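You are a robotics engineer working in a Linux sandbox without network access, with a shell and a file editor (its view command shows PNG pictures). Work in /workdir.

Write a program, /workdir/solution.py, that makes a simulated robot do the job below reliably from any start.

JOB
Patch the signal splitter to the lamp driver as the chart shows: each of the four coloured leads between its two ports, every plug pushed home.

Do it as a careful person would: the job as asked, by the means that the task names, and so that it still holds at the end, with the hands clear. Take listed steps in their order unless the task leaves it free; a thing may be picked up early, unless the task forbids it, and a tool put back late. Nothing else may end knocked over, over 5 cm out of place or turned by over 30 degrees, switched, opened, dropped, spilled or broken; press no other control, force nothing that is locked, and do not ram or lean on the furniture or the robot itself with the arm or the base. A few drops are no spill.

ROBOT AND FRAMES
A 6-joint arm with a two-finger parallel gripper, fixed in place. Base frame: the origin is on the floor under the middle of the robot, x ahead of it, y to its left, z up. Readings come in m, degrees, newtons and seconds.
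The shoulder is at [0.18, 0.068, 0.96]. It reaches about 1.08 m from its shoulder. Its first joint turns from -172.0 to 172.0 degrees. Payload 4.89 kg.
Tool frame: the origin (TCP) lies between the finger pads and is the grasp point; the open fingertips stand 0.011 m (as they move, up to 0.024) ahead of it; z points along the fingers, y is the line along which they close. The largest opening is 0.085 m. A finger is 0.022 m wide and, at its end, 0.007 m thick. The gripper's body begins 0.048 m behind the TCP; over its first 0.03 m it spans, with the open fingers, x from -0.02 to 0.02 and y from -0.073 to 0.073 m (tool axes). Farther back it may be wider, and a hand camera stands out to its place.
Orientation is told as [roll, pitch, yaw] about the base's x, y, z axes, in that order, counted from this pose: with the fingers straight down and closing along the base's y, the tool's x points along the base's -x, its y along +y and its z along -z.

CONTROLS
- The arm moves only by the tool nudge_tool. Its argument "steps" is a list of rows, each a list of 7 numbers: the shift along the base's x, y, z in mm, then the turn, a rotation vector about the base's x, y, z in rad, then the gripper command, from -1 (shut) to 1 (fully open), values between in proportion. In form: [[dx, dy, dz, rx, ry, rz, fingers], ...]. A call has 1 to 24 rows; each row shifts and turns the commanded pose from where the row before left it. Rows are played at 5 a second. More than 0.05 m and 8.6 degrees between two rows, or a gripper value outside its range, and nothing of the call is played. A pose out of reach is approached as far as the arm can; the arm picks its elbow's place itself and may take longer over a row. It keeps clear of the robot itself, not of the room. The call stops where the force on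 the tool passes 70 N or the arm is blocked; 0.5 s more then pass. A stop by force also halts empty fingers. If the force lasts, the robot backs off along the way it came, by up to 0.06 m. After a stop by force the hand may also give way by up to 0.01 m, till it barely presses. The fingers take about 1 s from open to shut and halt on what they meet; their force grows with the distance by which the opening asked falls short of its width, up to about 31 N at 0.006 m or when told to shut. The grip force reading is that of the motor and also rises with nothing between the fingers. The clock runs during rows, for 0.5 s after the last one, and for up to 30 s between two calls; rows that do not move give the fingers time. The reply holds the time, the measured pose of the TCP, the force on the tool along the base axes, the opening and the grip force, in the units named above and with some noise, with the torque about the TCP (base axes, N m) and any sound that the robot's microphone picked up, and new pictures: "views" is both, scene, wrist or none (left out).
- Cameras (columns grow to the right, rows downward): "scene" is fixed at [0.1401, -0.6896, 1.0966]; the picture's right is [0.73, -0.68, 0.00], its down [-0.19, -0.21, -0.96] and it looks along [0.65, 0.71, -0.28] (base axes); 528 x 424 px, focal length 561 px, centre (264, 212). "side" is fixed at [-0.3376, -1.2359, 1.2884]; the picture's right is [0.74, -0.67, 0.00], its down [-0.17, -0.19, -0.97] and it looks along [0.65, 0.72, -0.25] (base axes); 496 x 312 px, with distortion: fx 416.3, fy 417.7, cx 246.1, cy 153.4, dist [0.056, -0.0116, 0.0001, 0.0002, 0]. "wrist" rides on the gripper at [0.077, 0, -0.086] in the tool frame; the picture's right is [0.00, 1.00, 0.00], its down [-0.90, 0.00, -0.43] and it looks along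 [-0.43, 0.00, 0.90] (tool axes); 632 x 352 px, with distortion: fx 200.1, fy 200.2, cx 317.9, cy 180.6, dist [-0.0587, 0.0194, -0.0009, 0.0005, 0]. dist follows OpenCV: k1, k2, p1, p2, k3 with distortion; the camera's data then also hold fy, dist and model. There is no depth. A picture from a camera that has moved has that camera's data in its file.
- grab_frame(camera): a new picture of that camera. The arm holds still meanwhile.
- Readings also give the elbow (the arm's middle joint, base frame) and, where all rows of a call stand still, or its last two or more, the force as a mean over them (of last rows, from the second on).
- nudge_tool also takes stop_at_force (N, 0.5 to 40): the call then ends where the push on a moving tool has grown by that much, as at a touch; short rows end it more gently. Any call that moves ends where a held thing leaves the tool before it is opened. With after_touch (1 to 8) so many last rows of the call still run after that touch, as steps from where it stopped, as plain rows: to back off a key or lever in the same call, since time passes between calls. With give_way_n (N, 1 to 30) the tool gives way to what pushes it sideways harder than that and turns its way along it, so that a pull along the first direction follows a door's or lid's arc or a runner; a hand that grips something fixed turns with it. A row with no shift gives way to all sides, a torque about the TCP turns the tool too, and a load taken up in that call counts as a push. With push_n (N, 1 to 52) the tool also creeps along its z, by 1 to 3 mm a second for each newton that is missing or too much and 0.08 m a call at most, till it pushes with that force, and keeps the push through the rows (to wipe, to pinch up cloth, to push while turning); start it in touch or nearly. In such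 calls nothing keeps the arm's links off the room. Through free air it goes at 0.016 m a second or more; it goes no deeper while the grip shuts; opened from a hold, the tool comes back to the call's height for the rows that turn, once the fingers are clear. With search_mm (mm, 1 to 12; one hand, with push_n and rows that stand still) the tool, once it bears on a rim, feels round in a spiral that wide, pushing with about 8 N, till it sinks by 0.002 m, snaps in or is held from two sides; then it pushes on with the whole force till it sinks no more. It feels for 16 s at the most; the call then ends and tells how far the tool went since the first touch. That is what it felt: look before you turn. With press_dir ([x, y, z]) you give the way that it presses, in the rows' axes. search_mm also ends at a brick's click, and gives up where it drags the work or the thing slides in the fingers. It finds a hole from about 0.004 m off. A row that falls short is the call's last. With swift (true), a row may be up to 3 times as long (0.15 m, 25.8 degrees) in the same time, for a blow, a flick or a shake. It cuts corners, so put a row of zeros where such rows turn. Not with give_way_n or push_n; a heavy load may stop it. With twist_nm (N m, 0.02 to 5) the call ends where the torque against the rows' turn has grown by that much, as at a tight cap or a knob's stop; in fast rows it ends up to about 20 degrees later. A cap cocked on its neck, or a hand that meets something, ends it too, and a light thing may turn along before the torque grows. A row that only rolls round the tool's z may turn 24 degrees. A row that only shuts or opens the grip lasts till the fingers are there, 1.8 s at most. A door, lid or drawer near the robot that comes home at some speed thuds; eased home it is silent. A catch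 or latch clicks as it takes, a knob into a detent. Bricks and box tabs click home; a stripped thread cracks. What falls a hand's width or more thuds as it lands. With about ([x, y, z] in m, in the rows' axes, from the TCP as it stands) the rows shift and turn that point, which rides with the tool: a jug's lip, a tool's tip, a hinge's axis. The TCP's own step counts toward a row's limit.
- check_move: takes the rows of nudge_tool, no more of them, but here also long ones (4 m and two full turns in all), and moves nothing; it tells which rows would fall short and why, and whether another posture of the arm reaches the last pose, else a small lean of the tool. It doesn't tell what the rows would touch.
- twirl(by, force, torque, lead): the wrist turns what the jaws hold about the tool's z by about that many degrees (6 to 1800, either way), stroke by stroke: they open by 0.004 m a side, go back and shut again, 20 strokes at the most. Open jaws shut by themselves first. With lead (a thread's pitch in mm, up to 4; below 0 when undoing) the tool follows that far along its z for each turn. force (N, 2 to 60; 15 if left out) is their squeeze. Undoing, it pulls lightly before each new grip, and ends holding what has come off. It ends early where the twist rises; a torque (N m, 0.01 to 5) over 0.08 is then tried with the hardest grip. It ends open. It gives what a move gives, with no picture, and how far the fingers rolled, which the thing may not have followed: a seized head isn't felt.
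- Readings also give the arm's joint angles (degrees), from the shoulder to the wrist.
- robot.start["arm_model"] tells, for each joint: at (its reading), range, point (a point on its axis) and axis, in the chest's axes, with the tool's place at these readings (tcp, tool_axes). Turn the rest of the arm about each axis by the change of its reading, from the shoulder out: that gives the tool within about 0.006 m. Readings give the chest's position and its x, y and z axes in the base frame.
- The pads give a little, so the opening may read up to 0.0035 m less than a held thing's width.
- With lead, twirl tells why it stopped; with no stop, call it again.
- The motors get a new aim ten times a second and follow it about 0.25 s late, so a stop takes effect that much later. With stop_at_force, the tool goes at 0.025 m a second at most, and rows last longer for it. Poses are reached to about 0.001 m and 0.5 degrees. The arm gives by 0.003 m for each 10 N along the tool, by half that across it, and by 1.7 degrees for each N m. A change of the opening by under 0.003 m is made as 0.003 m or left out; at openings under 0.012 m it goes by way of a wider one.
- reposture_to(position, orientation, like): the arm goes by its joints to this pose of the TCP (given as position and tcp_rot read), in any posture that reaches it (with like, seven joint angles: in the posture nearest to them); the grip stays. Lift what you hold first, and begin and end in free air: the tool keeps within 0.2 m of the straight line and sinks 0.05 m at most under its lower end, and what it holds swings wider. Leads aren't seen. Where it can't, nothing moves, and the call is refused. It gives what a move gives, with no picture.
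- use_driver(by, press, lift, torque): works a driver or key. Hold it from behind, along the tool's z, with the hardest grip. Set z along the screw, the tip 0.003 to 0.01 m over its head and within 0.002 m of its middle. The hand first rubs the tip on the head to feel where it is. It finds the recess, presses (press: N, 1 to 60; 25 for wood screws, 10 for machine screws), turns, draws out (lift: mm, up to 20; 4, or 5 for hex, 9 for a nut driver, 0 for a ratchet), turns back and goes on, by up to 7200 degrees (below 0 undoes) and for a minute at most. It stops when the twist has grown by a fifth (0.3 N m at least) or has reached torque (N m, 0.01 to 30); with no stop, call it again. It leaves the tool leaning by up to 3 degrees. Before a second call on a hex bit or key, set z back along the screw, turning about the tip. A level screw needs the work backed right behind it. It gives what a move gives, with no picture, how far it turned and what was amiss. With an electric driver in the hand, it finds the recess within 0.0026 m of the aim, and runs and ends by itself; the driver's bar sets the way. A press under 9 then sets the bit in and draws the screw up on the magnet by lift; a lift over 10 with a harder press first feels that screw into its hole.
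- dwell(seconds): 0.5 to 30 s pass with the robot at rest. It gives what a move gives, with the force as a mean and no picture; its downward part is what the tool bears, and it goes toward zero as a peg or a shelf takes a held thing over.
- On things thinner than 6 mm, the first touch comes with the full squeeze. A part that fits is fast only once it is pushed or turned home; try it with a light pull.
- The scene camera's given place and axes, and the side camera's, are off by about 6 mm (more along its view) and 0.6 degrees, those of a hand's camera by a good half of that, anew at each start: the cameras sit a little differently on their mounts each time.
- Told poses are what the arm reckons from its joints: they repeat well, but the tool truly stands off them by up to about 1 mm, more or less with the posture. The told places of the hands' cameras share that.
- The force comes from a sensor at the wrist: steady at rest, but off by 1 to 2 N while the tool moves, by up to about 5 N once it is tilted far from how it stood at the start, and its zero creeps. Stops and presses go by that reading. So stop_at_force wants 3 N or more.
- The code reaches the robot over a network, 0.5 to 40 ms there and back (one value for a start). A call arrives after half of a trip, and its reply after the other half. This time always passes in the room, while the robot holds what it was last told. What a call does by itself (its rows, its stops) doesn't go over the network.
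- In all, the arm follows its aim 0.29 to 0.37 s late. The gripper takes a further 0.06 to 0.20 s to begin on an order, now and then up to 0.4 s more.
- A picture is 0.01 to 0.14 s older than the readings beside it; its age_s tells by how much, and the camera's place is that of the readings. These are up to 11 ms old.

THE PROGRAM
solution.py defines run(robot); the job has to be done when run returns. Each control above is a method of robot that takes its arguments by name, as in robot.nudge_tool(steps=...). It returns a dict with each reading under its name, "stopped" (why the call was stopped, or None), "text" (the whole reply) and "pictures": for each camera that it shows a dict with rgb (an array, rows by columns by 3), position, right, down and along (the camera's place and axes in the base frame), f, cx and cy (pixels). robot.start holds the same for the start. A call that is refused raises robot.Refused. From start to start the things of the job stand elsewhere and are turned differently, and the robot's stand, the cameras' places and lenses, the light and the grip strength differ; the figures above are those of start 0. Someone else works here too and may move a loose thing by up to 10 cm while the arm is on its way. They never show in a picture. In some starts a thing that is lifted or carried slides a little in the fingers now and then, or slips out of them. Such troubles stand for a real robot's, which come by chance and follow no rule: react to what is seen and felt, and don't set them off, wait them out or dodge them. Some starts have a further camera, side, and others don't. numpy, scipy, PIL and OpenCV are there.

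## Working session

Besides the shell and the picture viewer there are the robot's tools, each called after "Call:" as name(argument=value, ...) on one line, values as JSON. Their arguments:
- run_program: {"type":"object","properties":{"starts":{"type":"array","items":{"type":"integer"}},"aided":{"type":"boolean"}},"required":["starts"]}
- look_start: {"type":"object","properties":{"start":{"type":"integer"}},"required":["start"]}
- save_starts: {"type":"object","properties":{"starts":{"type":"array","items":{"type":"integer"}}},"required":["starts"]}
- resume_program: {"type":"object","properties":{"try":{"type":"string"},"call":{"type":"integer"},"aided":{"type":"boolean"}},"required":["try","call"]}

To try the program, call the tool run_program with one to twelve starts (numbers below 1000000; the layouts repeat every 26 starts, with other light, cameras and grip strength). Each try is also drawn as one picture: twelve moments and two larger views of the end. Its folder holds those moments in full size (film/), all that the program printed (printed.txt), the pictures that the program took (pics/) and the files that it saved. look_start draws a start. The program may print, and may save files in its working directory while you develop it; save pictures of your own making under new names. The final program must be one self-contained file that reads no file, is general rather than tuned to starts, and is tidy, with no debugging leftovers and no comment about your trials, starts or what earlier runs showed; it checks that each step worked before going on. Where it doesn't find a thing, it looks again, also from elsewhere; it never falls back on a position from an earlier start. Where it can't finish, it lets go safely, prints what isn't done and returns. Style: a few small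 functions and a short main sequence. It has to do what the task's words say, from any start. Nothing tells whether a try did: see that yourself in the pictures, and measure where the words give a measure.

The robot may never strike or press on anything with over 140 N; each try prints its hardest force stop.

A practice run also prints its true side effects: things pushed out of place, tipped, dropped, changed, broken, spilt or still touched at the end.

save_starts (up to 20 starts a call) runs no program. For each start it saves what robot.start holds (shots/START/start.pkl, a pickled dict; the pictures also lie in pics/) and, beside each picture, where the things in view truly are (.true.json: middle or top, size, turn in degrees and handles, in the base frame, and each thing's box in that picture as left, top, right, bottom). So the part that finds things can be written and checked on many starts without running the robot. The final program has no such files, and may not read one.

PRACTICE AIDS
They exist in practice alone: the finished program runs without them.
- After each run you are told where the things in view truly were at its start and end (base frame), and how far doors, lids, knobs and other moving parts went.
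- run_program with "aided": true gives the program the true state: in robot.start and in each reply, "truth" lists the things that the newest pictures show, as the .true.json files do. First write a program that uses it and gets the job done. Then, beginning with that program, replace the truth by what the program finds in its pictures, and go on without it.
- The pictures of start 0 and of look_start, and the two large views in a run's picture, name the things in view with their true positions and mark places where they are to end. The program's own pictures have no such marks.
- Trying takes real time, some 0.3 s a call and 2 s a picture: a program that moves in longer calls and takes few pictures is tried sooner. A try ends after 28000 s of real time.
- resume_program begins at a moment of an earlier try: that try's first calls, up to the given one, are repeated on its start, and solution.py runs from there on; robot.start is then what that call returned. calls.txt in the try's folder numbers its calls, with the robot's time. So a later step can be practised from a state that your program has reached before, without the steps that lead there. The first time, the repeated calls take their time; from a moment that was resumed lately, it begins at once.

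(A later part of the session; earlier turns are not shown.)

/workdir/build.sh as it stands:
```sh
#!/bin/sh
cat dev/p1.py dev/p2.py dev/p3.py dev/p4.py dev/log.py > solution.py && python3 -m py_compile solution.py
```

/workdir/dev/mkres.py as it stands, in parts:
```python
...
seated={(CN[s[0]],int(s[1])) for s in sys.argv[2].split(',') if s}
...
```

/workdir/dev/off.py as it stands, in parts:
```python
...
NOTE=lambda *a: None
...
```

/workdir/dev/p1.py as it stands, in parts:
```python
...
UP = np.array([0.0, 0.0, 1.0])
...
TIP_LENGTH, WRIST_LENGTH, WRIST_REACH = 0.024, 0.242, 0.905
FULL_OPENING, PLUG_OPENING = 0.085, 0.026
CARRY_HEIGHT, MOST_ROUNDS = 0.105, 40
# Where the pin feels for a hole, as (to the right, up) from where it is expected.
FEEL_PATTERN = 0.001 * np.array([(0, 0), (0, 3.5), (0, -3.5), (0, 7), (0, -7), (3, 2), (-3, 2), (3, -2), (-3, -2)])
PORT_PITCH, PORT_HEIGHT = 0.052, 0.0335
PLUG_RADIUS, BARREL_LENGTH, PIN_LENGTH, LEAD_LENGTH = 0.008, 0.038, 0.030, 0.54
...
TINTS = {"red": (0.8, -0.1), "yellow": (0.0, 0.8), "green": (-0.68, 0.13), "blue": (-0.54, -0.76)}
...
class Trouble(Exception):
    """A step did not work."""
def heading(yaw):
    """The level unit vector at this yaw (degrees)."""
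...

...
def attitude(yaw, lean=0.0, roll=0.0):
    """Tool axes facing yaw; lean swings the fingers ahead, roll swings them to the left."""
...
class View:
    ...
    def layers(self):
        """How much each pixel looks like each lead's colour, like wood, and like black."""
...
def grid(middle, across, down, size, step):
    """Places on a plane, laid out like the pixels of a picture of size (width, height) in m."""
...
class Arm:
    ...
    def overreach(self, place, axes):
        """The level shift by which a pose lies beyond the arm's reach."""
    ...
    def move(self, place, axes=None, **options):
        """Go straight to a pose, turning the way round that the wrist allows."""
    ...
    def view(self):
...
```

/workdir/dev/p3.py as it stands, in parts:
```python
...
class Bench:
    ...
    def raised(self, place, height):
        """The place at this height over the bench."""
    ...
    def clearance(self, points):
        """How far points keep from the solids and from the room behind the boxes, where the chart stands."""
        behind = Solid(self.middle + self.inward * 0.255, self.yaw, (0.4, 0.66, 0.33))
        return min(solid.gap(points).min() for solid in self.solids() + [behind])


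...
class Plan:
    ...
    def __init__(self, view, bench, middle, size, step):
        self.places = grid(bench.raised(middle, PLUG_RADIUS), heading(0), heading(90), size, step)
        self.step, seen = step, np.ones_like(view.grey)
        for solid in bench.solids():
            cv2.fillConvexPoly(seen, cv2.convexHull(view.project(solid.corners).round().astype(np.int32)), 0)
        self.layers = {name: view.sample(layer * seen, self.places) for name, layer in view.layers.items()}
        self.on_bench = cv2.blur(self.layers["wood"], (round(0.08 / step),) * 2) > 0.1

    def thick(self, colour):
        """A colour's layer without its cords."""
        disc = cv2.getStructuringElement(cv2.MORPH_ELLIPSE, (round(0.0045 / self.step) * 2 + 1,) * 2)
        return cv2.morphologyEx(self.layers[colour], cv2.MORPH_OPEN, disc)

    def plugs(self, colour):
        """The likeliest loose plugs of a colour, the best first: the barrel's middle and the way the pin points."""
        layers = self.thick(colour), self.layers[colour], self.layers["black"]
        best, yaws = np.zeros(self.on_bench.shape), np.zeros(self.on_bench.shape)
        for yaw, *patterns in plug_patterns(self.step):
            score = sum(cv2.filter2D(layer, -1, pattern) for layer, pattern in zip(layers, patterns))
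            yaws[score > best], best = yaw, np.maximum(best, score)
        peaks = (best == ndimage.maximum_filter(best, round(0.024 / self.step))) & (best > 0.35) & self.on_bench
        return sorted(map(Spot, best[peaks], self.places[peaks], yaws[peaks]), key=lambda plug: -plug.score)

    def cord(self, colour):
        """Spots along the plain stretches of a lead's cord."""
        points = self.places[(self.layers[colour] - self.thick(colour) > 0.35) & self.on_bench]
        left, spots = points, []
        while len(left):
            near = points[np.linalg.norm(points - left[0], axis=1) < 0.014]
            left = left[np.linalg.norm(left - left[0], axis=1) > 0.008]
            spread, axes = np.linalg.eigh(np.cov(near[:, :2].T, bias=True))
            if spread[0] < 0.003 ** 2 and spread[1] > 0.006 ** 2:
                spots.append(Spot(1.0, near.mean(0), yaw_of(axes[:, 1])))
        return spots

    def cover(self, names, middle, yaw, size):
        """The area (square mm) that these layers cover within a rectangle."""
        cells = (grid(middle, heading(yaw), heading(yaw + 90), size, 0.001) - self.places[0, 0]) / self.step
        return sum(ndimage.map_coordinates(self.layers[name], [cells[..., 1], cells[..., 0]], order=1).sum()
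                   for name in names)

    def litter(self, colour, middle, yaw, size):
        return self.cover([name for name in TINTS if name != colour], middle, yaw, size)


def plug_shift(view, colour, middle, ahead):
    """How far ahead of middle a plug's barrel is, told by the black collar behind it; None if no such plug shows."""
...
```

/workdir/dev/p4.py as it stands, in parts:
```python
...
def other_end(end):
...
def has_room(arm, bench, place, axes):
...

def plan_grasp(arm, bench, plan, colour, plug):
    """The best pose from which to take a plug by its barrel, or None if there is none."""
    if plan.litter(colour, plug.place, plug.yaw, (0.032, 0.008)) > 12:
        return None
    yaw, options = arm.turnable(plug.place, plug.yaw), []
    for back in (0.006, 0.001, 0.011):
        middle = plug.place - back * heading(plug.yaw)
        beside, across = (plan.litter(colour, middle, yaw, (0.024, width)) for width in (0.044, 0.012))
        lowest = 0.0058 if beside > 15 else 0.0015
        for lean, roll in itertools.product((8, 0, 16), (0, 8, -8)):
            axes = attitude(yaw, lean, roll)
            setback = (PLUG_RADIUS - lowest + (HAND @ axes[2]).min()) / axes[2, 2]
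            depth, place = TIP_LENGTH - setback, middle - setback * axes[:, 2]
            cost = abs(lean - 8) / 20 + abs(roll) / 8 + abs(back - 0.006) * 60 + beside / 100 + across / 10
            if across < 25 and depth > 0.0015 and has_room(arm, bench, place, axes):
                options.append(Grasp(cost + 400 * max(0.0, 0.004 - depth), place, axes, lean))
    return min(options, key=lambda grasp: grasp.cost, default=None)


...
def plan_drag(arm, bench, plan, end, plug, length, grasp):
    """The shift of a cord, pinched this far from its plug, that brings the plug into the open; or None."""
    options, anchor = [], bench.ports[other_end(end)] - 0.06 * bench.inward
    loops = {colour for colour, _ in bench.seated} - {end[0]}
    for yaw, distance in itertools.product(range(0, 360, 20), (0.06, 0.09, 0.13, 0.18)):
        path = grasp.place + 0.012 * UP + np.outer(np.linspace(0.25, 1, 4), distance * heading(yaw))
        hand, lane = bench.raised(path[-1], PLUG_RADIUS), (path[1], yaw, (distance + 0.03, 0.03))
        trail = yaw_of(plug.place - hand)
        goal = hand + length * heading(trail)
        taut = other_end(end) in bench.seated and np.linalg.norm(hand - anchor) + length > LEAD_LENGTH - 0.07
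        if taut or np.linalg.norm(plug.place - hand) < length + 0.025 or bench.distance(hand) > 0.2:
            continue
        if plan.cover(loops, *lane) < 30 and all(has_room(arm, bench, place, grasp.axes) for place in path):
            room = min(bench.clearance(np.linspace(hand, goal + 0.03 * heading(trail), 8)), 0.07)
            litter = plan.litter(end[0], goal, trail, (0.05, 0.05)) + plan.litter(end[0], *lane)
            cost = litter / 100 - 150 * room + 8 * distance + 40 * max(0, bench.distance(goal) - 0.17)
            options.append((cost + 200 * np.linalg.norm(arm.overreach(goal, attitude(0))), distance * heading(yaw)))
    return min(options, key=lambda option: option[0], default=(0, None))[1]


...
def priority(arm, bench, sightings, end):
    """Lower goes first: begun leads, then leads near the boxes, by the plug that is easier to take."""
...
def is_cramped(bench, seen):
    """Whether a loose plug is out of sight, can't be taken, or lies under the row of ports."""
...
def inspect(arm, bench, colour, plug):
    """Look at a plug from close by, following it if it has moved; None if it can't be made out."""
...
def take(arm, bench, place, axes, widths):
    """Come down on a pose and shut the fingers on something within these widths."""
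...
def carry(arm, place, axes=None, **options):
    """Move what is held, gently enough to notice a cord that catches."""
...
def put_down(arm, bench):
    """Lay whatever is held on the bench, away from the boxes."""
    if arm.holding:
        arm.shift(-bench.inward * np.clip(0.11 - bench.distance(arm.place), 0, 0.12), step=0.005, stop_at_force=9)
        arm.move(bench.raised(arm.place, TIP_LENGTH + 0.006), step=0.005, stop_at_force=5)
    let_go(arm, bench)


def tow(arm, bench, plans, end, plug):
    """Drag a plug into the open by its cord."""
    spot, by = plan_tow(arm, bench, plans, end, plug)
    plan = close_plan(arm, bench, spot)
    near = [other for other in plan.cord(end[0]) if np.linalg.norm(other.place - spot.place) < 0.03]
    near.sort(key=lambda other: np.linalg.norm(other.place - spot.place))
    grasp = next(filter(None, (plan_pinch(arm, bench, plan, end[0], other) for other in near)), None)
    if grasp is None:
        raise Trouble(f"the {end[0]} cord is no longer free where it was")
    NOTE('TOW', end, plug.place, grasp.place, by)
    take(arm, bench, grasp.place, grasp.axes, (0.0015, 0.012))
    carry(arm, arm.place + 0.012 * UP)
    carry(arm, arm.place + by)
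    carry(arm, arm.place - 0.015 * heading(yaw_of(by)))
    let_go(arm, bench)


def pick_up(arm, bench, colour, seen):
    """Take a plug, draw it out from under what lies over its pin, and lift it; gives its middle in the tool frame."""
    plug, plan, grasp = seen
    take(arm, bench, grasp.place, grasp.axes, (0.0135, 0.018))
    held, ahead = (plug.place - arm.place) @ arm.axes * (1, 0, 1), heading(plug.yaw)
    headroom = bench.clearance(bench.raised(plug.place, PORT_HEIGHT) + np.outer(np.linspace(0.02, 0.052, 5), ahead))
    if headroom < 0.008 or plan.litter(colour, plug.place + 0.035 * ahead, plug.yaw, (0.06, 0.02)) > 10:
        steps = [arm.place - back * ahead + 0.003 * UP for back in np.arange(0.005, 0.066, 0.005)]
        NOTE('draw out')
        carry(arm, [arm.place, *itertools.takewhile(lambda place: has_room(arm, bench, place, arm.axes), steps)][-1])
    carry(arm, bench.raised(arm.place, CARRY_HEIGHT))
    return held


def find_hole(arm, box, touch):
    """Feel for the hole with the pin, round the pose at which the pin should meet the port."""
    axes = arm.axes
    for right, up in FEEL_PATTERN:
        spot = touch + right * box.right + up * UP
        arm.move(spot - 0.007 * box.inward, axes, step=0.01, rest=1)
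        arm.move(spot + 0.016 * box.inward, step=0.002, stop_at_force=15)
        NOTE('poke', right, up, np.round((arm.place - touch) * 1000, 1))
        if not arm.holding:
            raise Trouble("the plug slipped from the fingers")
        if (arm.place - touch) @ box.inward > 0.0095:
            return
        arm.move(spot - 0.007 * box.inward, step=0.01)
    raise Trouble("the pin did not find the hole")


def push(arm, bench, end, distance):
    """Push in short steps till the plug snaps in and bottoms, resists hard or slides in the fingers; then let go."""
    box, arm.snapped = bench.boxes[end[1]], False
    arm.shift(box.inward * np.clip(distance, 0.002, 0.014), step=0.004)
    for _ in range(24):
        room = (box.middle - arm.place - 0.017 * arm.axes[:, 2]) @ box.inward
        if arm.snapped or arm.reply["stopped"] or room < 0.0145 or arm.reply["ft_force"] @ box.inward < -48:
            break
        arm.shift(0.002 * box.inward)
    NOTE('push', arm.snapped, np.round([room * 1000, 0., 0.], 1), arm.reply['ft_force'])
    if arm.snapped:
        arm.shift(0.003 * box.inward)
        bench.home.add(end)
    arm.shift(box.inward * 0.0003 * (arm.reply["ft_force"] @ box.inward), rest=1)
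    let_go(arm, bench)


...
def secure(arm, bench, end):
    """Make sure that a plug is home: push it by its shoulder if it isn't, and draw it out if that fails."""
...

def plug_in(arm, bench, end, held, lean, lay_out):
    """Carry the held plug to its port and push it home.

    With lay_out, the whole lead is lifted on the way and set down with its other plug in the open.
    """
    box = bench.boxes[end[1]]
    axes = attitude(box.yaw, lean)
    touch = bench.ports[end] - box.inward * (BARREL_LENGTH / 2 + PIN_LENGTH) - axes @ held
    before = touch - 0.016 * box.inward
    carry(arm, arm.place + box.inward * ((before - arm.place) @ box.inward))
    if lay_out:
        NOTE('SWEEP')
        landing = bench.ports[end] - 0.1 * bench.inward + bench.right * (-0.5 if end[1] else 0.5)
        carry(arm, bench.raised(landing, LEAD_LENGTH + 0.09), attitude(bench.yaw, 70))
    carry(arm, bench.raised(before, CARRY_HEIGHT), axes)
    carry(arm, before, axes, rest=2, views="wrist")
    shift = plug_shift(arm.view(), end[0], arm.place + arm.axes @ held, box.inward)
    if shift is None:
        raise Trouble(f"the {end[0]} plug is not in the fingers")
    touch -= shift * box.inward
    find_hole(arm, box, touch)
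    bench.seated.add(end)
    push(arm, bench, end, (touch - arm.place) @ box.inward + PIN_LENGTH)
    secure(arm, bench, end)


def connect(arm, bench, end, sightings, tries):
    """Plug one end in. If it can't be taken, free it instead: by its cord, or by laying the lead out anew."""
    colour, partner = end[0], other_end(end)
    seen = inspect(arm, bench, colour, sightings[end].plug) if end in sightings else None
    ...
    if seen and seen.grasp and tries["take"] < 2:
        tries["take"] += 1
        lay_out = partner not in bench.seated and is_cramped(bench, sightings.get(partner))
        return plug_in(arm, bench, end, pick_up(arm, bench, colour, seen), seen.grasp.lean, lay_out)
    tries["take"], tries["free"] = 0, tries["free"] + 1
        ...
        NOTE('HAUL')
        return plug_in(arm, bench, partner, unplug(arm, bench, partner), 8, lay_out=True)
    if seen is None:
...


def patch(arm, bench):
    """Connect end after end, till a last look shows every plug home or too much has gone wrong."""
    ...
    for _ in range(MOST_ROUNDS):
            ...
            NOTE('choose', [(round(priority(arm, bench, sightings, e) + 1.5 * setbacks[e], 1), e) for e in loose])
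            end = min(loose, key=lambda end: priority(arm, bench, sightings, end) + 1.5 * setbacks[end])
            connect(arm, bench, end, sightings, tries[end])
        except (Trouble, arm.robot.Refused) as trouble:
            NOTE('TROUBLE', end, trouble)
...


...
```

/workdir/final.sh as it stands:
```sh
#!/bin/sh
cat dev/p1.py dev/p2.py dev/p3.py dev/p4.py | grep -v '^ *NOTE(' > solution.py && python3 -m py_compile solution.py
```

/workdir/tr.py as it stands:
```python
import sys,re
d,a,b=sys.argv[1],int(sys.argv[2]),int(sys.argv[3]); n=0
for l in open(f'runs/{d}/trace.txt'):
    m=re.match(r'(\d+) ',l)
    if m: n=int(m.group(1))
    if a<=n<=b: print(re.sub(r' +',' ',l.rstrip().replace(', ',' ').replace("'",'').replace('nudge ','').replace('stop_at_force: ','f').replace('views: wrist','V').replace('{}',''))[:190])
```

```bash
cd /workdir && python3 - <<'E'
def sub(f,a,b):
    s=open(f).read(); assert s.count(a)==1,(f,a,s.count(a)); open(f,'w').write(s.replace(a,b))
p1,p3,p4='dev/p1.py','dev/p3.py','dev/p4.py'
sub(p1,'''# Where the pin feels for a hole, as (to the right, up) from where it is expected.
FEEL_PATTERN = 0.001 * np.array([(0, 0), (0, 3.5), (0, -3.5), (0, 7), (0, -7), (3, 2), (-3, 2), (3, -2), (-3, -2)])
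''','''# How far in front of the ports a loose plug is safe from the bench's edge, and how far a loop of cord may reach.
SAFE_DISTANCE, LOOP_LIMIT = 0.19, 0.27
# How the pin feels for a hole, as (mm to the right, degrees of tilt upward).
FEEL_PATTERN = [(0, 0), (0, -4), (0, 4), (0, -8), (0, 8), (3, 2), (-3, 2), (3, -2), (-3, -2)]
''')
sub(p3,"self.inward * 0.255, self.yaw, (0.4, 0.66, 0.33))","self.inward * 0.3, self.yaw, (0.4, 0.62, 0.33))")
sub(p3,'''        self.on_bench = cv2.blur(self.layers["wood"], (round(0.08 / step),) * 2) > 0.1

    def thick(self, colour):
        """A colour's layer without its cords."""
        disc = cv2.getStructuringElement(cv2.MORPH_ELLIPSE, (round(0.0045 / self.step) * 2 + 1,) * 2)
        return cv2.morphologyEx(self.layers[colour], cv2.MORPH_OPEN, disc)
''','''        self.on_bench = cv2.blur(self.layers["wood"], (round(0.08 / step),) * 2) > 0.1
        disc = cv2.getStructuringElement(cv2.MORPH_ELLIPSE, (round(0.0045 / step) * 2 + 1,) * 2)
        self.barrels = {name: cv2.morphologyEx(self.layers[name], cv2.MORPH_OPEN, disc) for name in TINTS}
''')
sub(p3,'layers = self.thick(colour), self','layers = self.barrels[colour], self')
sub(p3,'self.layers[colour] - self.thick(colour)','self.layers[colour] - self.barrels[colour]')
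sub(p3,'''    def cover(self, names, middle, yaw, size):
        """The area (square mm) that these layers cover within a rectangle."""
        cells = (grid(middle, heading(yaw), heading(yaw + 90), size, 0.001) - self.places[0, 0]) / self.step
        return sum(ndimage.map_coordinates(self.layers[name], [cells[..., 1], cells[..., 0]], order=1).sum()
                   for name in names)

    def litter(self, colour, middle, yaw, size):
        return self.cover([name for name in TINTS if name != colour], middle, yaw, size)
''','''    def cover(self, layers, middle, yaw, size):
        """The area (square mm) that these layers cover within a rectangle."""
        cells = (grid(middle, heading(yaw), heading(yaw + 90), size, 0.001) - self.places[0, 0]) / self.step
        return sum(ndimage.map_coordinates(layer, [cells[..., 1], cells[..., 0]], order=1).sum() for layer in layers)

    def litter(self, colour, *rectangle):
        """The area that the other leads cover there."""
        return self.cover([self.layers[name] for name in TINTS if name != colour], *rectangle)

    def crowding(self, colour, *rectangle):
        """The area that the other leads' barrels cover there."""
        return self.cover([self.barrels[name] for name in TINTS if name != colour], *rectangle)
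''')
sub(p4,'''def plan_grasp(''','''def loop_reach(bench, end, place, length=0.0):
    """How far from the ports the slack could reach if a lead is held at a place, this far from its loose plug."""
    if other_end(end) not in bench.seated:
        return 0.0
    aside = (place - bench.ports[other_end(end)]) @ bench.right
    return (BARREL_LENGTH / 2 + bench.distance(place) + max(0.0, (LEAD_LENGTH - length) ** 2 - aside ** 2) ** 0.5) / 2


def plan_grasp(''')
sub(p4,'''        lowest = 0.0058 if beside > 15 else 0.0015
''','''        if across > 25 or plan.crowding(colour, middle, yaw, (0.022, 0.038)) > 50:
            continue
        lowest = 0.0058 if beside > 15 else 0.0015
''')
sub(p4,"if across < 25 and depth > 0.0015 and","if depth > 0.0015 and")
sub(p4,"loops = {colour for colour, _ in bench.seated} - {end[0]}","loops = [plan.layers[colour] for colour in {colour for colour, _ in bench.seated} - {end[0]}]")
sub(p4,'''        if taut or np.linalg.norm(plug.place - hand) < length + 0.025 or bench.distance(hand) > 0.2:
''','''        spare = min(SAFE_DISTANCE - bench.distance(hand), LOOP_LIMIT - loop_reach(bench, end, hand, length))
        if taut or spare < 0 or np.linalg.norm(plug.place - hand) < length + 0.025:
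''')
sub(p4,'''cost = litter / 100 - 150 * room + 8 * distance + 40 * max(0, bench.distance(goal) - 0.17)''',
'''cost = litter / 100 - 150 * room + 8 * distance - 60 * min(spare, 0.04)''')
sub(p4,'''np.clip(0.11 - bench.distance(arm.place), 0, 0.12)''','''np.clip(0.085 - bench.distance(arm.place), 0, 0.12)''')
sub(p4,'''def pick_up(arm, bench, colour, seen):
    """Take a plug, draw it out from under what lies over its pin, and lift it; gives its middle in the tool frame."""
    plug, plan, grasp = seen
    take(arm, bench, grasp.place, grasp.axes, (0.0135, 0.018))
''','''def fetch_in(arm, bench, colour, plug):
    """Move a plug away from the bench's edge, to the freest spot nearby."""
    seen = inspect(arm, bench, colour, plug)
    if seen is None or seen.grasp is None:
        raise Trouble(f"the {colour} plug near the edge can't be taken")
    plug, plan, grasp = seen
    shifts = [(bench.distance(plug.place) - distance) * bench.inward + ahead * heading(plug.yaw)
              for distance in (0.15, 0.135, 0.165, 0.12) for ahead in (0.0, 0.02, 0.04)]
    by = min(shifts, key=lambda by: plan.litter(colour, plug.place + by, plug.yaw, (0.09, 0.05)) // 40)
    NOTE('FETCH', colour, plug.place, by)
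    take(arm, bench, grasp.place, grasp.axes, BARREL_WIDTHS)
    carry(arm, arm.place + 0.03 * UP)
    carry(arm, arm.place + by)
    put_down(arm, bench)


def pick_up(arm, bench, end, seen):
    """Take a plug, draw it out from under what lies over its pin, and lift it; gives its middle in the tool frame."""
    def is_safe(back):
        return (has_room(arm, bench, arm.place - back * ahead + 0.003 * UP, arm.axes)
                and loop_reach(bench, end, plug.place - back * ahead) < LOOP_LIMIT)

    plug, plan, grasp = seen
    take(arm, bench, grasp.place, grasp.axes, BARREL_WIDTHS)
''')
sub(p4,'''plan.litter(colour, plug.place + 0.035 * ahead, plug.yaw, (0.06, 0.02)) > 10:
        steps = [arm.place - back * ahead + 0.003 * UP for back in np.arange(0.005, 0.066, 0.005)]
        NOTE('draw out')
        carry(arm, [arm.place, *itertools.takewhile(lambda place: has_room(arm, bench, place, arm.axes), steps)][-1])
''','''plan.litter(end[0], plug.place + 0.035 * ahead, plug.yaw, (0.06, 0.02)) > 10:
        back = max(itertools.takewhile(is_safe, np.arange(0.005, 0.066, 0.005)), default=0.0)
        NOTE('draw out', back)
        carry(arm, arm.place - back * ahead + 0.003 * UP)
''')
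sub(p4,"pick_up(arm, bench, colour, seen), seen","pick_up(arm, bench, end, seen), seen")
sub(p4,"grasp.axes, (0.0015, 0.012))","grasp.axes, CORD_WIDTHS)")
sub(p1,"FULL_OPENING, PLUG_OPENING = 0.085, 0.026\n","FULL_OPENING, PLUG_OPENING = 0.085, 0.026\nBARREL_WIDTHS, CORD_WIDTHS = (0.0135, 0.018), (0.0015, 0.012)\n")
a=open(p4).read(); i=a.index('def find_hole'); j=a.index('def push(')
a=a[:i]+'''def find_hole(arm, box, middle, held):
    """Feel for the hole, with the plug's middle near where its pin meets the port; gives how deep the pin went."""
    axes = arm.axes
    for right, tilt in FEEL_PATTERN:
        tilted = Rotation.from_rotvec(np.radians(tilt) * box.right).as_matrix() @ axes
        touch = middle - tilted @ held + 0.001 * right * box.right
        arm.move(touch - 0.007 * box.inward, tilted, step=0.01, rest=1)
        arm.move(touch + 0.016 * box.inward, step=0.002, stop_at_force=15)
        NOTE('poke', right, tilt, np.round((arm.place - touch) * 1000, 1))
        if not arm.holding:
            raise Trouble("the plug slipped from the fingers")
        if (depth := (arm.place - touch) @ box.inward) > 0.0095:
            return depth
        arm.move(touch - 0.007 * box.inward, step=0.01)
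    raise Trouble("the pin did not find the hole")


'''+a[j:]
i=a.index('def plug_in'); j=a.index('def connect(')
a=a[:i]+'''def lay_out(arm, bench, end):
    """Lift the whole lead aside, so that its other plug comes down in the open; stops short if that plug catches."""
    NOTE('SWEEP')
    landing = bench.ports[end] - 0.1 * bench.inward + bench.right * (-0.5 if end[1] else 0.5)
    top, axes = bench.raised(landing, LEAD_LENGTH + 0.09), attitude(bench.yaw, 70)
    arm.move(top - arm.overreach(top, axes), axes, step=0.005, stop_at_force=6)


def plug_in(arm, bench, end, held, lean, anew):
    """Carry the held plug to its port and push it home; with anew, the lead is laid out on the way."""
    box = bench.boxes[end[1]]
    axes, middle = attitude(box.yaw, lean), bench.ports[end] - box.inward * (BARREL_LENGTH / 2 + PIN_LENGTH)
    before = middle - axes @ held - 0.016 * box.inward
    height = HIGH if other_end(end) in bench.seated else CARRY_HEIGHT
    carry(arm, bench.raised(arm.place + box.inward * ((before - arm.place) @ box.inward), height))
    if anew:
        lay_out(arm, bench, end)
    carry(arm, bench.raised(before, height), axes)
    carry(arm, before, axes, rest=2, views="wrist")
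    shift = plug_shift(arm.view(), end[0], arm.place + arm.axes @ held, box.inward)
    if shift is None:
        raise Trouble(f"the {end[0]} plug is not in the fingers")
    depth = find_hole(arm, box, middle, held + shift * box.inward @ axes)
    bench.seated.add(end)
    push(arm, bench, end, PIN_LENGTH - depth)
    secure(arm, bench, end)


'''+a[j:]
open(p4,'w').write(a)
sub(p4,'''        lay_out = partner not in bench.seated and is_cramped(bench, sightings.get(partner))
        return plug_in(arm, bench, end, pick_up(arm, bench, end, seen), seen.grasp.lean, lay_out)''','''        anew = partner not in bench.seated and is_cramped(bench, sightings.get(partner))
        return plug_in(arm, bench, end, pick_up(arm, bench, end, seen), seen.grasp.lean, anew)''')
sub(p4,"8, lay_out=True)","8, anew=True)")
sub(p1,"CARRY_HEIGHT, MOST_ROUNDS = 0.105, 40","CARRY_HEIGHT, HIGH, MOST_ROUNDS = 0.105, 0.27, 40")
E
python3 dev/mkres.py 014_start35 y0,y1,g1 "globals().update(MOST_ROUNDS=1, HIGH=0.105)"
```

```text
(no output)
```

Call:
resume_program(try="014_start35", call=101)

```text
start 35: the program ran to its end; ended at 354 s after 21 calls; force stops 0; side effects: none; picture: runs/016_start35/film.png
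truly, at the start (base frame, m): blue patch lead middle [0.633, -0.141, 0.723]; blue plug middle [0.61, 0.127, 0.728], turned -6.0 degrees; blue plug middle [0.69, -0.408, 0.728], turned -172.0 degrees; red patch lead middle [0.643, 0.043, 0.724]; red plug middle [0.642, 0.318, 0.728], turned 1.0 degrees; red plug middle [0.644, -0.23, 0.728], turned -175.0 degrees; green patch lead middle [0.765, -0.138, 0.724]; green plug middle [0.778, 0.137, 0.728], turned -5.0 degrees; green plug middle [0.769, -0.413, 0.728], turned -177.0 degrees; yellow patch lead middle [0.768, 0.015, 0.723]; yellow plug middle [0.755, 0.289, 0.728], turned 3.0 degrees; yellow plug middle [0.789, -0.258, 0.728], turned -174.0 degrees
truly, at the end (base frame, m): blue patch lead middle [0.62, -0.144, 0.723]; blue plug middle [0.562, 0.12, 0.728], turned -4.0 degrees; blue plug middle [0.69, -0.408, 0.728], turned -172.0 degrees; red patch lead middle [0.628, 0.046, 0.723]; red plug middle [0.643, 0.319, 0.728], turned -2.0 degrees; red plug middle [0.645, -0.227, 0.728], turned -176.0 degrees; green patch lead middle [0.664, -0.021, 0.736]; green plug middle [0.81, 0.057, 0.754], turned -90.0 degrees; green plug middle [0.81, -0.109, 0.754], turned -90.0 degrees; yellow patch lead middle [0.666, 0.051, 0.736]; yellow plug middle [0.81, 0.161, 0.754], turned -90.0 degrees; yellow plug middle [0.81, -0.057, 0.754], turned -90.0 degrees; patch chart middle [1.101, 0.024, 0.877], turned -94.0 degrees
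Not plugged home: red at the splitter, red at the driver, blue at the splitter, blue at the driver.
```

```bash
cd /workdir && python3 dev/mkres.py 014_start35 y0,y1,g1 "globals().update(MOST_ROUNDS=1, HIGH=0.3)"
```

```text
(no output)
```

Call:
resume_program(try="014_start35", call=101)

```text
start 35: the program ran to its end; ended at 374 s after 27 calls; force stops 0; side effects: none; picture: runs/017_start35/film.png
truly, at the start (base frame, m): blue patch lead middle [0.633, -0.141, 0.723]; blue plug middle [0.61, 0.127, 0.728], turned -6.0 degrees; blue plug middle [0.69, -0.408, 0.728], turned -172.0 degrees; red patch lead middle [0.643, 0.043, 0.724]; red plug middle [0.642, 0.318, 0.728], turned 1.0 degrees; red plug middle [0.644, -0.23, 0.728], turned -175.0 degrees; green patch lead middle [0.765, -0.138, 0.724]; green plug middle [0.778, 0.137, 0.728], turned -5.0 degrees; green plug middle [0.769, -0.413, 0.728], turned -177.0 degrees; yellow patch lead middle [0.768, 0.015, 0.723]; yellow plug middle [0.755, 0.289, 0.728], turned 3.0 degrees; yellow plug middle [0.789, -0.258, 0.728], turned -174.0 degrees
truly, at the end (base frame, m): blue patch lead middle [0.63, -0.14, 0.723]; blue plug middle [0.596, 0.13, 0.728], turned -6.0 degrees; blue plug middle [0.69, -0.408, 0.728], turned -172.0 degrees; red patch lead middle [0.628, 0.046, 0.723]; red plug middle [0.643, 0.319, 0.728], turned -2.0 degrees; red plug middle [0.645, -0.227, 0.728], turned -176.0 degrees; green patch lead middle [0.662, -0.029, 0.738]; green plug middle [0.81, 0.057, 0.754], turned -90.0 degrees; green plug middle [0.81, -0.109, 0.754], turned -90.0 degrees; yellow patch lead middle [0.666, 0.051, 0.737]; yellow plug middle [0.81, 0.161, 0.754], turned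 -90.0 degrees; yellow plug middle [0.81, -0.057, 0.754], turned -90.0 degrees; patch chart middle [1.101, 0.024, 0.877], turned -94.0 degrees
Not plugged home: red at the splitter, red at the driver, blue at the splitter, blue at the driver.
```

```bash
cd /workdir && python3 - <<'E'
def sub(f,a,b):
    s=open(f).read(); assert s.count(a)==1,(f,a,s.count(a)); open(f,'w').write(s.replace(a,b))
p1,p3,p4='dev/p1.py','dev/p3.py','dev/p4.py'
sub(p1,"CARRY_HEIGHT, HIGH, MOST_ROUNDS = 0.105, 0.27, 40","CARRY_HEIGHT, MOST_ROUNDS = 0.105, 40")
a=open(p4).read()
i=a.index('def lay_out'); j=a.index('    carry(arm, before, axes, rest=2')
a=a[:i]+'''def lift_over(arm, bench, end, goal, axes, anew):
    """Lift the cord off the bench on the way to a port, as far as it comes freely, so that it shoves nothing.

    With anew, the whole lead is lifted aside, so that its other plug comes down in the open.
    """
    if anew:
        NOTE('SWEEP')
        landing = bench.ports[end] - 0.1 * bench.inward + bench.right * (-0.5 if end[1] else 0.5)
        top, axes = bench.raised(landing, LEAD_LENGTH + 0.09), attitude(bench.yaw, 70)
    else:
        span = np.linalg.norm(bench.ports[end] - bench.ports[other_end(end)])
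        top = bench.raised(goal, max(CARRY_HEIGHT, PORT_HEIGHT + max(0.0, 0.33 ** 2 - span ** 2) ** 0.5))
    arm.move(top - arm.overreach(top, axes), axes, step=0.005, stop_at_force=6)


def plug_in(arm, bench, end, held, lean, anew):
    """Carry the held plug to its port and push it home."""
    box = bench.boxes[end[1]]
    axes, middle = attitude(box.yaw, lean), bench.ports[end] - box.inward * (BARREL_LENGTH / 2 + PIN_LENGTH)
    before = middle - axes @ held - 0.016 * box.inward
    carry(arm, arm.place + box.inward * ((before - arm.place) @ box.inward))
    if anew or other_end(end) in bench.seated:
        lift_over(arm, bench, end, before, axes, anew)
    carry(arm, bench.raised(before, CARRY_HEIGHT), axes)
'''+a[j:]
open(p4,'w').write(a)
E
python3 dev/mkres.py 014_start35 y0,y1,g1 "globals().update(MOST_ROUNDS=1)"; python3 tr.py 015_start61 46 51 | cut -c1-100;  python3 tr.py 015_start57 100 105 | cut -c1-100
```

```text
46 3 [0. 0. 0.] g-0.39 -> 155.9 [0.795 -0.109 0.7725] [-0.1 -8.0 0.1] [0.2 0.5 -0.2] [-0.07 0.02 -0.
47 3 [ 0. 0. 52.7] g-0.39 -> 157.2 [0.7949 -0.1091 0.8251] [-0.1 -8.0 0.1] [0.2 0.6 -0.6] [-0.09 0.0
48 4 [0.3 0.1 0.1] g-0.39 {V} -> 158.7 [0.7948 -0.1091 0.8252] [-0.1 -8.0 0.1] [0.2 0.5 -0.5] [-0.08
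 # shift 1.89 0.8 1.0
49 8 [-107.7 -90.9 180.7] g1.00 {V} -> 161.0 [0.6877 -0.1996 1.006] [-0.1 0.2 0.1] [0.2 0.8 -0.5] [-
50 12 [ -0.5 399.6 -0.1] g1.00 {V} -> 164.2 [0.6866 0.201 1.0057] [0.0 -0.1 0.0] [0.2 0.1 -0.1] [-0.
 # choose [(2.3 (red 0)) (3.8 (red 1)) (-0.5 (yellow 0)) (6.6 (yellow 1)) (2.3 (blue 0)) (3.7 (blue 
51 11 [ 5.4 137.6 -164. ] g1.00 {V} -> 174.2 [0.6923 0.3384 0.842] [0.0 -7.8 69.9] [0.5 0.5 0.5] [-0
 # TAKE (green 0) Spot(score=0.9944613575935364 place=array([0.6842 0.32 0.7282]) yaw=70.0) (0.0 8)
100 3 [0. 0. 0.] g-0.39 -> 302.5 [0.6946 0.0109 0.7726] [0.2 -7.8 0.2] [0.3 0.5 -0.2] [-0.08 0.01 -0
101 3 [ 0. 0. 52.5] g-0.39 -> 303.8 [0.6946 0.011 0.826] [0.2 -7.8 0.2] [0.0 0.2 0.3] [-0.05 -0.01 -
102 4 [ 1.4 0.1 -0.9] g-0.39 {V} -> 305.2 [0.6959 0.0109 0.8249] [-0.1 -8.1 -0.2] [0.0 0.8 0.0] [-0.
 # shift 1.91 1.0 1.0
103 7 [-16.9 119.2 158.4] g1.00 {V} -> 307.3 [0.6794 0.1304 0.9837] [0.0 7.9 0.2] [-0.5 0.0 -0.2] [0
104 17 [ -0. -560.3 -0.4] g1.00 {V} -> 311.5 [0.679 -0.4306 0.9836] [-0.1 8.2 0.1] [0.5 1.4 -0.3] [-
 # choose [(2.5 (red 0)) (2.9 (red 1)) (-5.0 (yellow 1)) (4.7 (blue 0)) (2.3 (blue 1)) (1.2 (green 0
105 13 [ -83.3 3.1 -142. ] g1.00 {V} -> 322.1 [0.596 -0.427 0.8414] [0.1 -7.9 -80.1] [0.1 0.1 -0.7] 
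 # TAKE (yellow 1) Spot(score=0.8876102566719055 place=array([ 0.5942 -0.4099 0.7281]) yaw=280.0) (0
```

Call:
resume_program(try="014_start35", call=101)

```text
start 35: the program ran to its end; ended at 370 s after 25 calls; force stops 0; side effects: none; picture: runs/018_start35/film.png
truly, at the start (base frame, m): blue patch lead middle [0.633, -0.141, 0.723]; blue plug middle [0.61, 0.127, 0.728], turned -6.0 degrees; blue plug middle [0.69, -0.408, 0.728], turned -172.0 degrees; red patch lead middle [0.643, 0.043, 0.724]; red plug middle [0.642, 0.318, 0.728], turned 1.0 degrees; red plug middle [0.644, -0.23, 0.728], turned -175.0 degrees; green patch lead middle [0.765, -0.138, 0.724]; green plug middle [0.778, 0.137, 0.728], turned -5.0 degrees; green plug middle [0.769, -0.413, 0.728], turned -177.0 degrees; yellow patch lead middle [0.768, 0.015, 0.723]; yellow plug middle [0.755, 0.289, 0.728], turned 3.0 degrees; yellow plug middle [0.789, -0.258, 0.728], turned -174.0 degrees
truly, at the end (base frame, m): blue patch lead middle [0.63, -0.14, 0.723]; blue plug middle [0.597, 0.13, 0.728], turned -6.0 degrees; blue plug middle [0.69, -0.408, 0.728], turned -172.0 degrees; red patch lead middle [0.628, 0.046, 0.723]; red plug middle [0.643, 0.319, 0.728], turned -2.0 degrees; red plug middle [0.645, -0.227, 0.728], turned -176.0 degrees; green patch lead middle [0.662, -0.03, 0.738]; green plug middle [0.81, 0.057, 0.754], turned -90.0 degrees; green plug middle [0.81, -0.109, 0.754], turned -90.0 degrees; yellow patch lead middle [0.666, 0.055, 0.739]; yellow plug middle [0.81, 0.161, 0.754], turned -90.0 degrees; yellow plug middle [0.81, -0.057, 0.754], turned -90.0 degrees; patch chart middle [1.101, 0.024, 0.877], turned -94.0 degrees
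Not plugged home: red at the splitter, red at the driver, blue at the splitter, blue at the driver.
```

```bash
cd /workdir && python3 - <<'E'
def sub(f,a,b):
    s=open(f).read(); assert s.count(a)==1,(f,a,s.count(a)); open(f,'w').write(s.replace(a,b))
p1,p3,p4='dev/p1.py','dev/p3.py','dev/p4.py'
sub(p1,"SAFE_DISTANCE, LOOP_LIMIT = 0.19, 0.27","SAFE_DISTANCE, LOOP_LIMIT = 0.2, 0.27")
sub(p4,'''def patch(arm, bench):''','''def strays(bench, sightings, colour):
    """The ends of the other, wholly loose leads whose plugs lie so near the edge that they could be pushed off."""
    return [end for end, seen in sightings.items() if end[0] != colour and other_end(end) not in bench.seated
            and bench.distance(seen.plug.place) > SAFE_DISTANCE]


def patch(arm, bench):''')
sub(p4,'''            end = min(loose, key=lambda end: priority(arm, bench, sightings, end) + 1.5 * setbacks[end])
            connect(arm, bench, end, sightings, tries[end])
''','''            first = min(loose, key=lambda end: priority(arm, bench, sightings, end) + 1.5 * setbacks[end])
            stray = next((end for end in strays(bench, sightings, first[0]) if tries[end]["fetch"] < 2), None)
            if stray:
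                tries[stray]["fetch"] += 1
                fetch_in(arm, bench, stray[0], sightings[stray].plug)
            else:
                end = first
                connect(arm, bench, end, sightings, tries[end])
''')
s=open('ev.py').read()
s=s.replace("'SWEEP')","'SWEEP','FETCH')")
open('ev.py','w').write(s)
E
./build.sh
```

```text
(no output)
```

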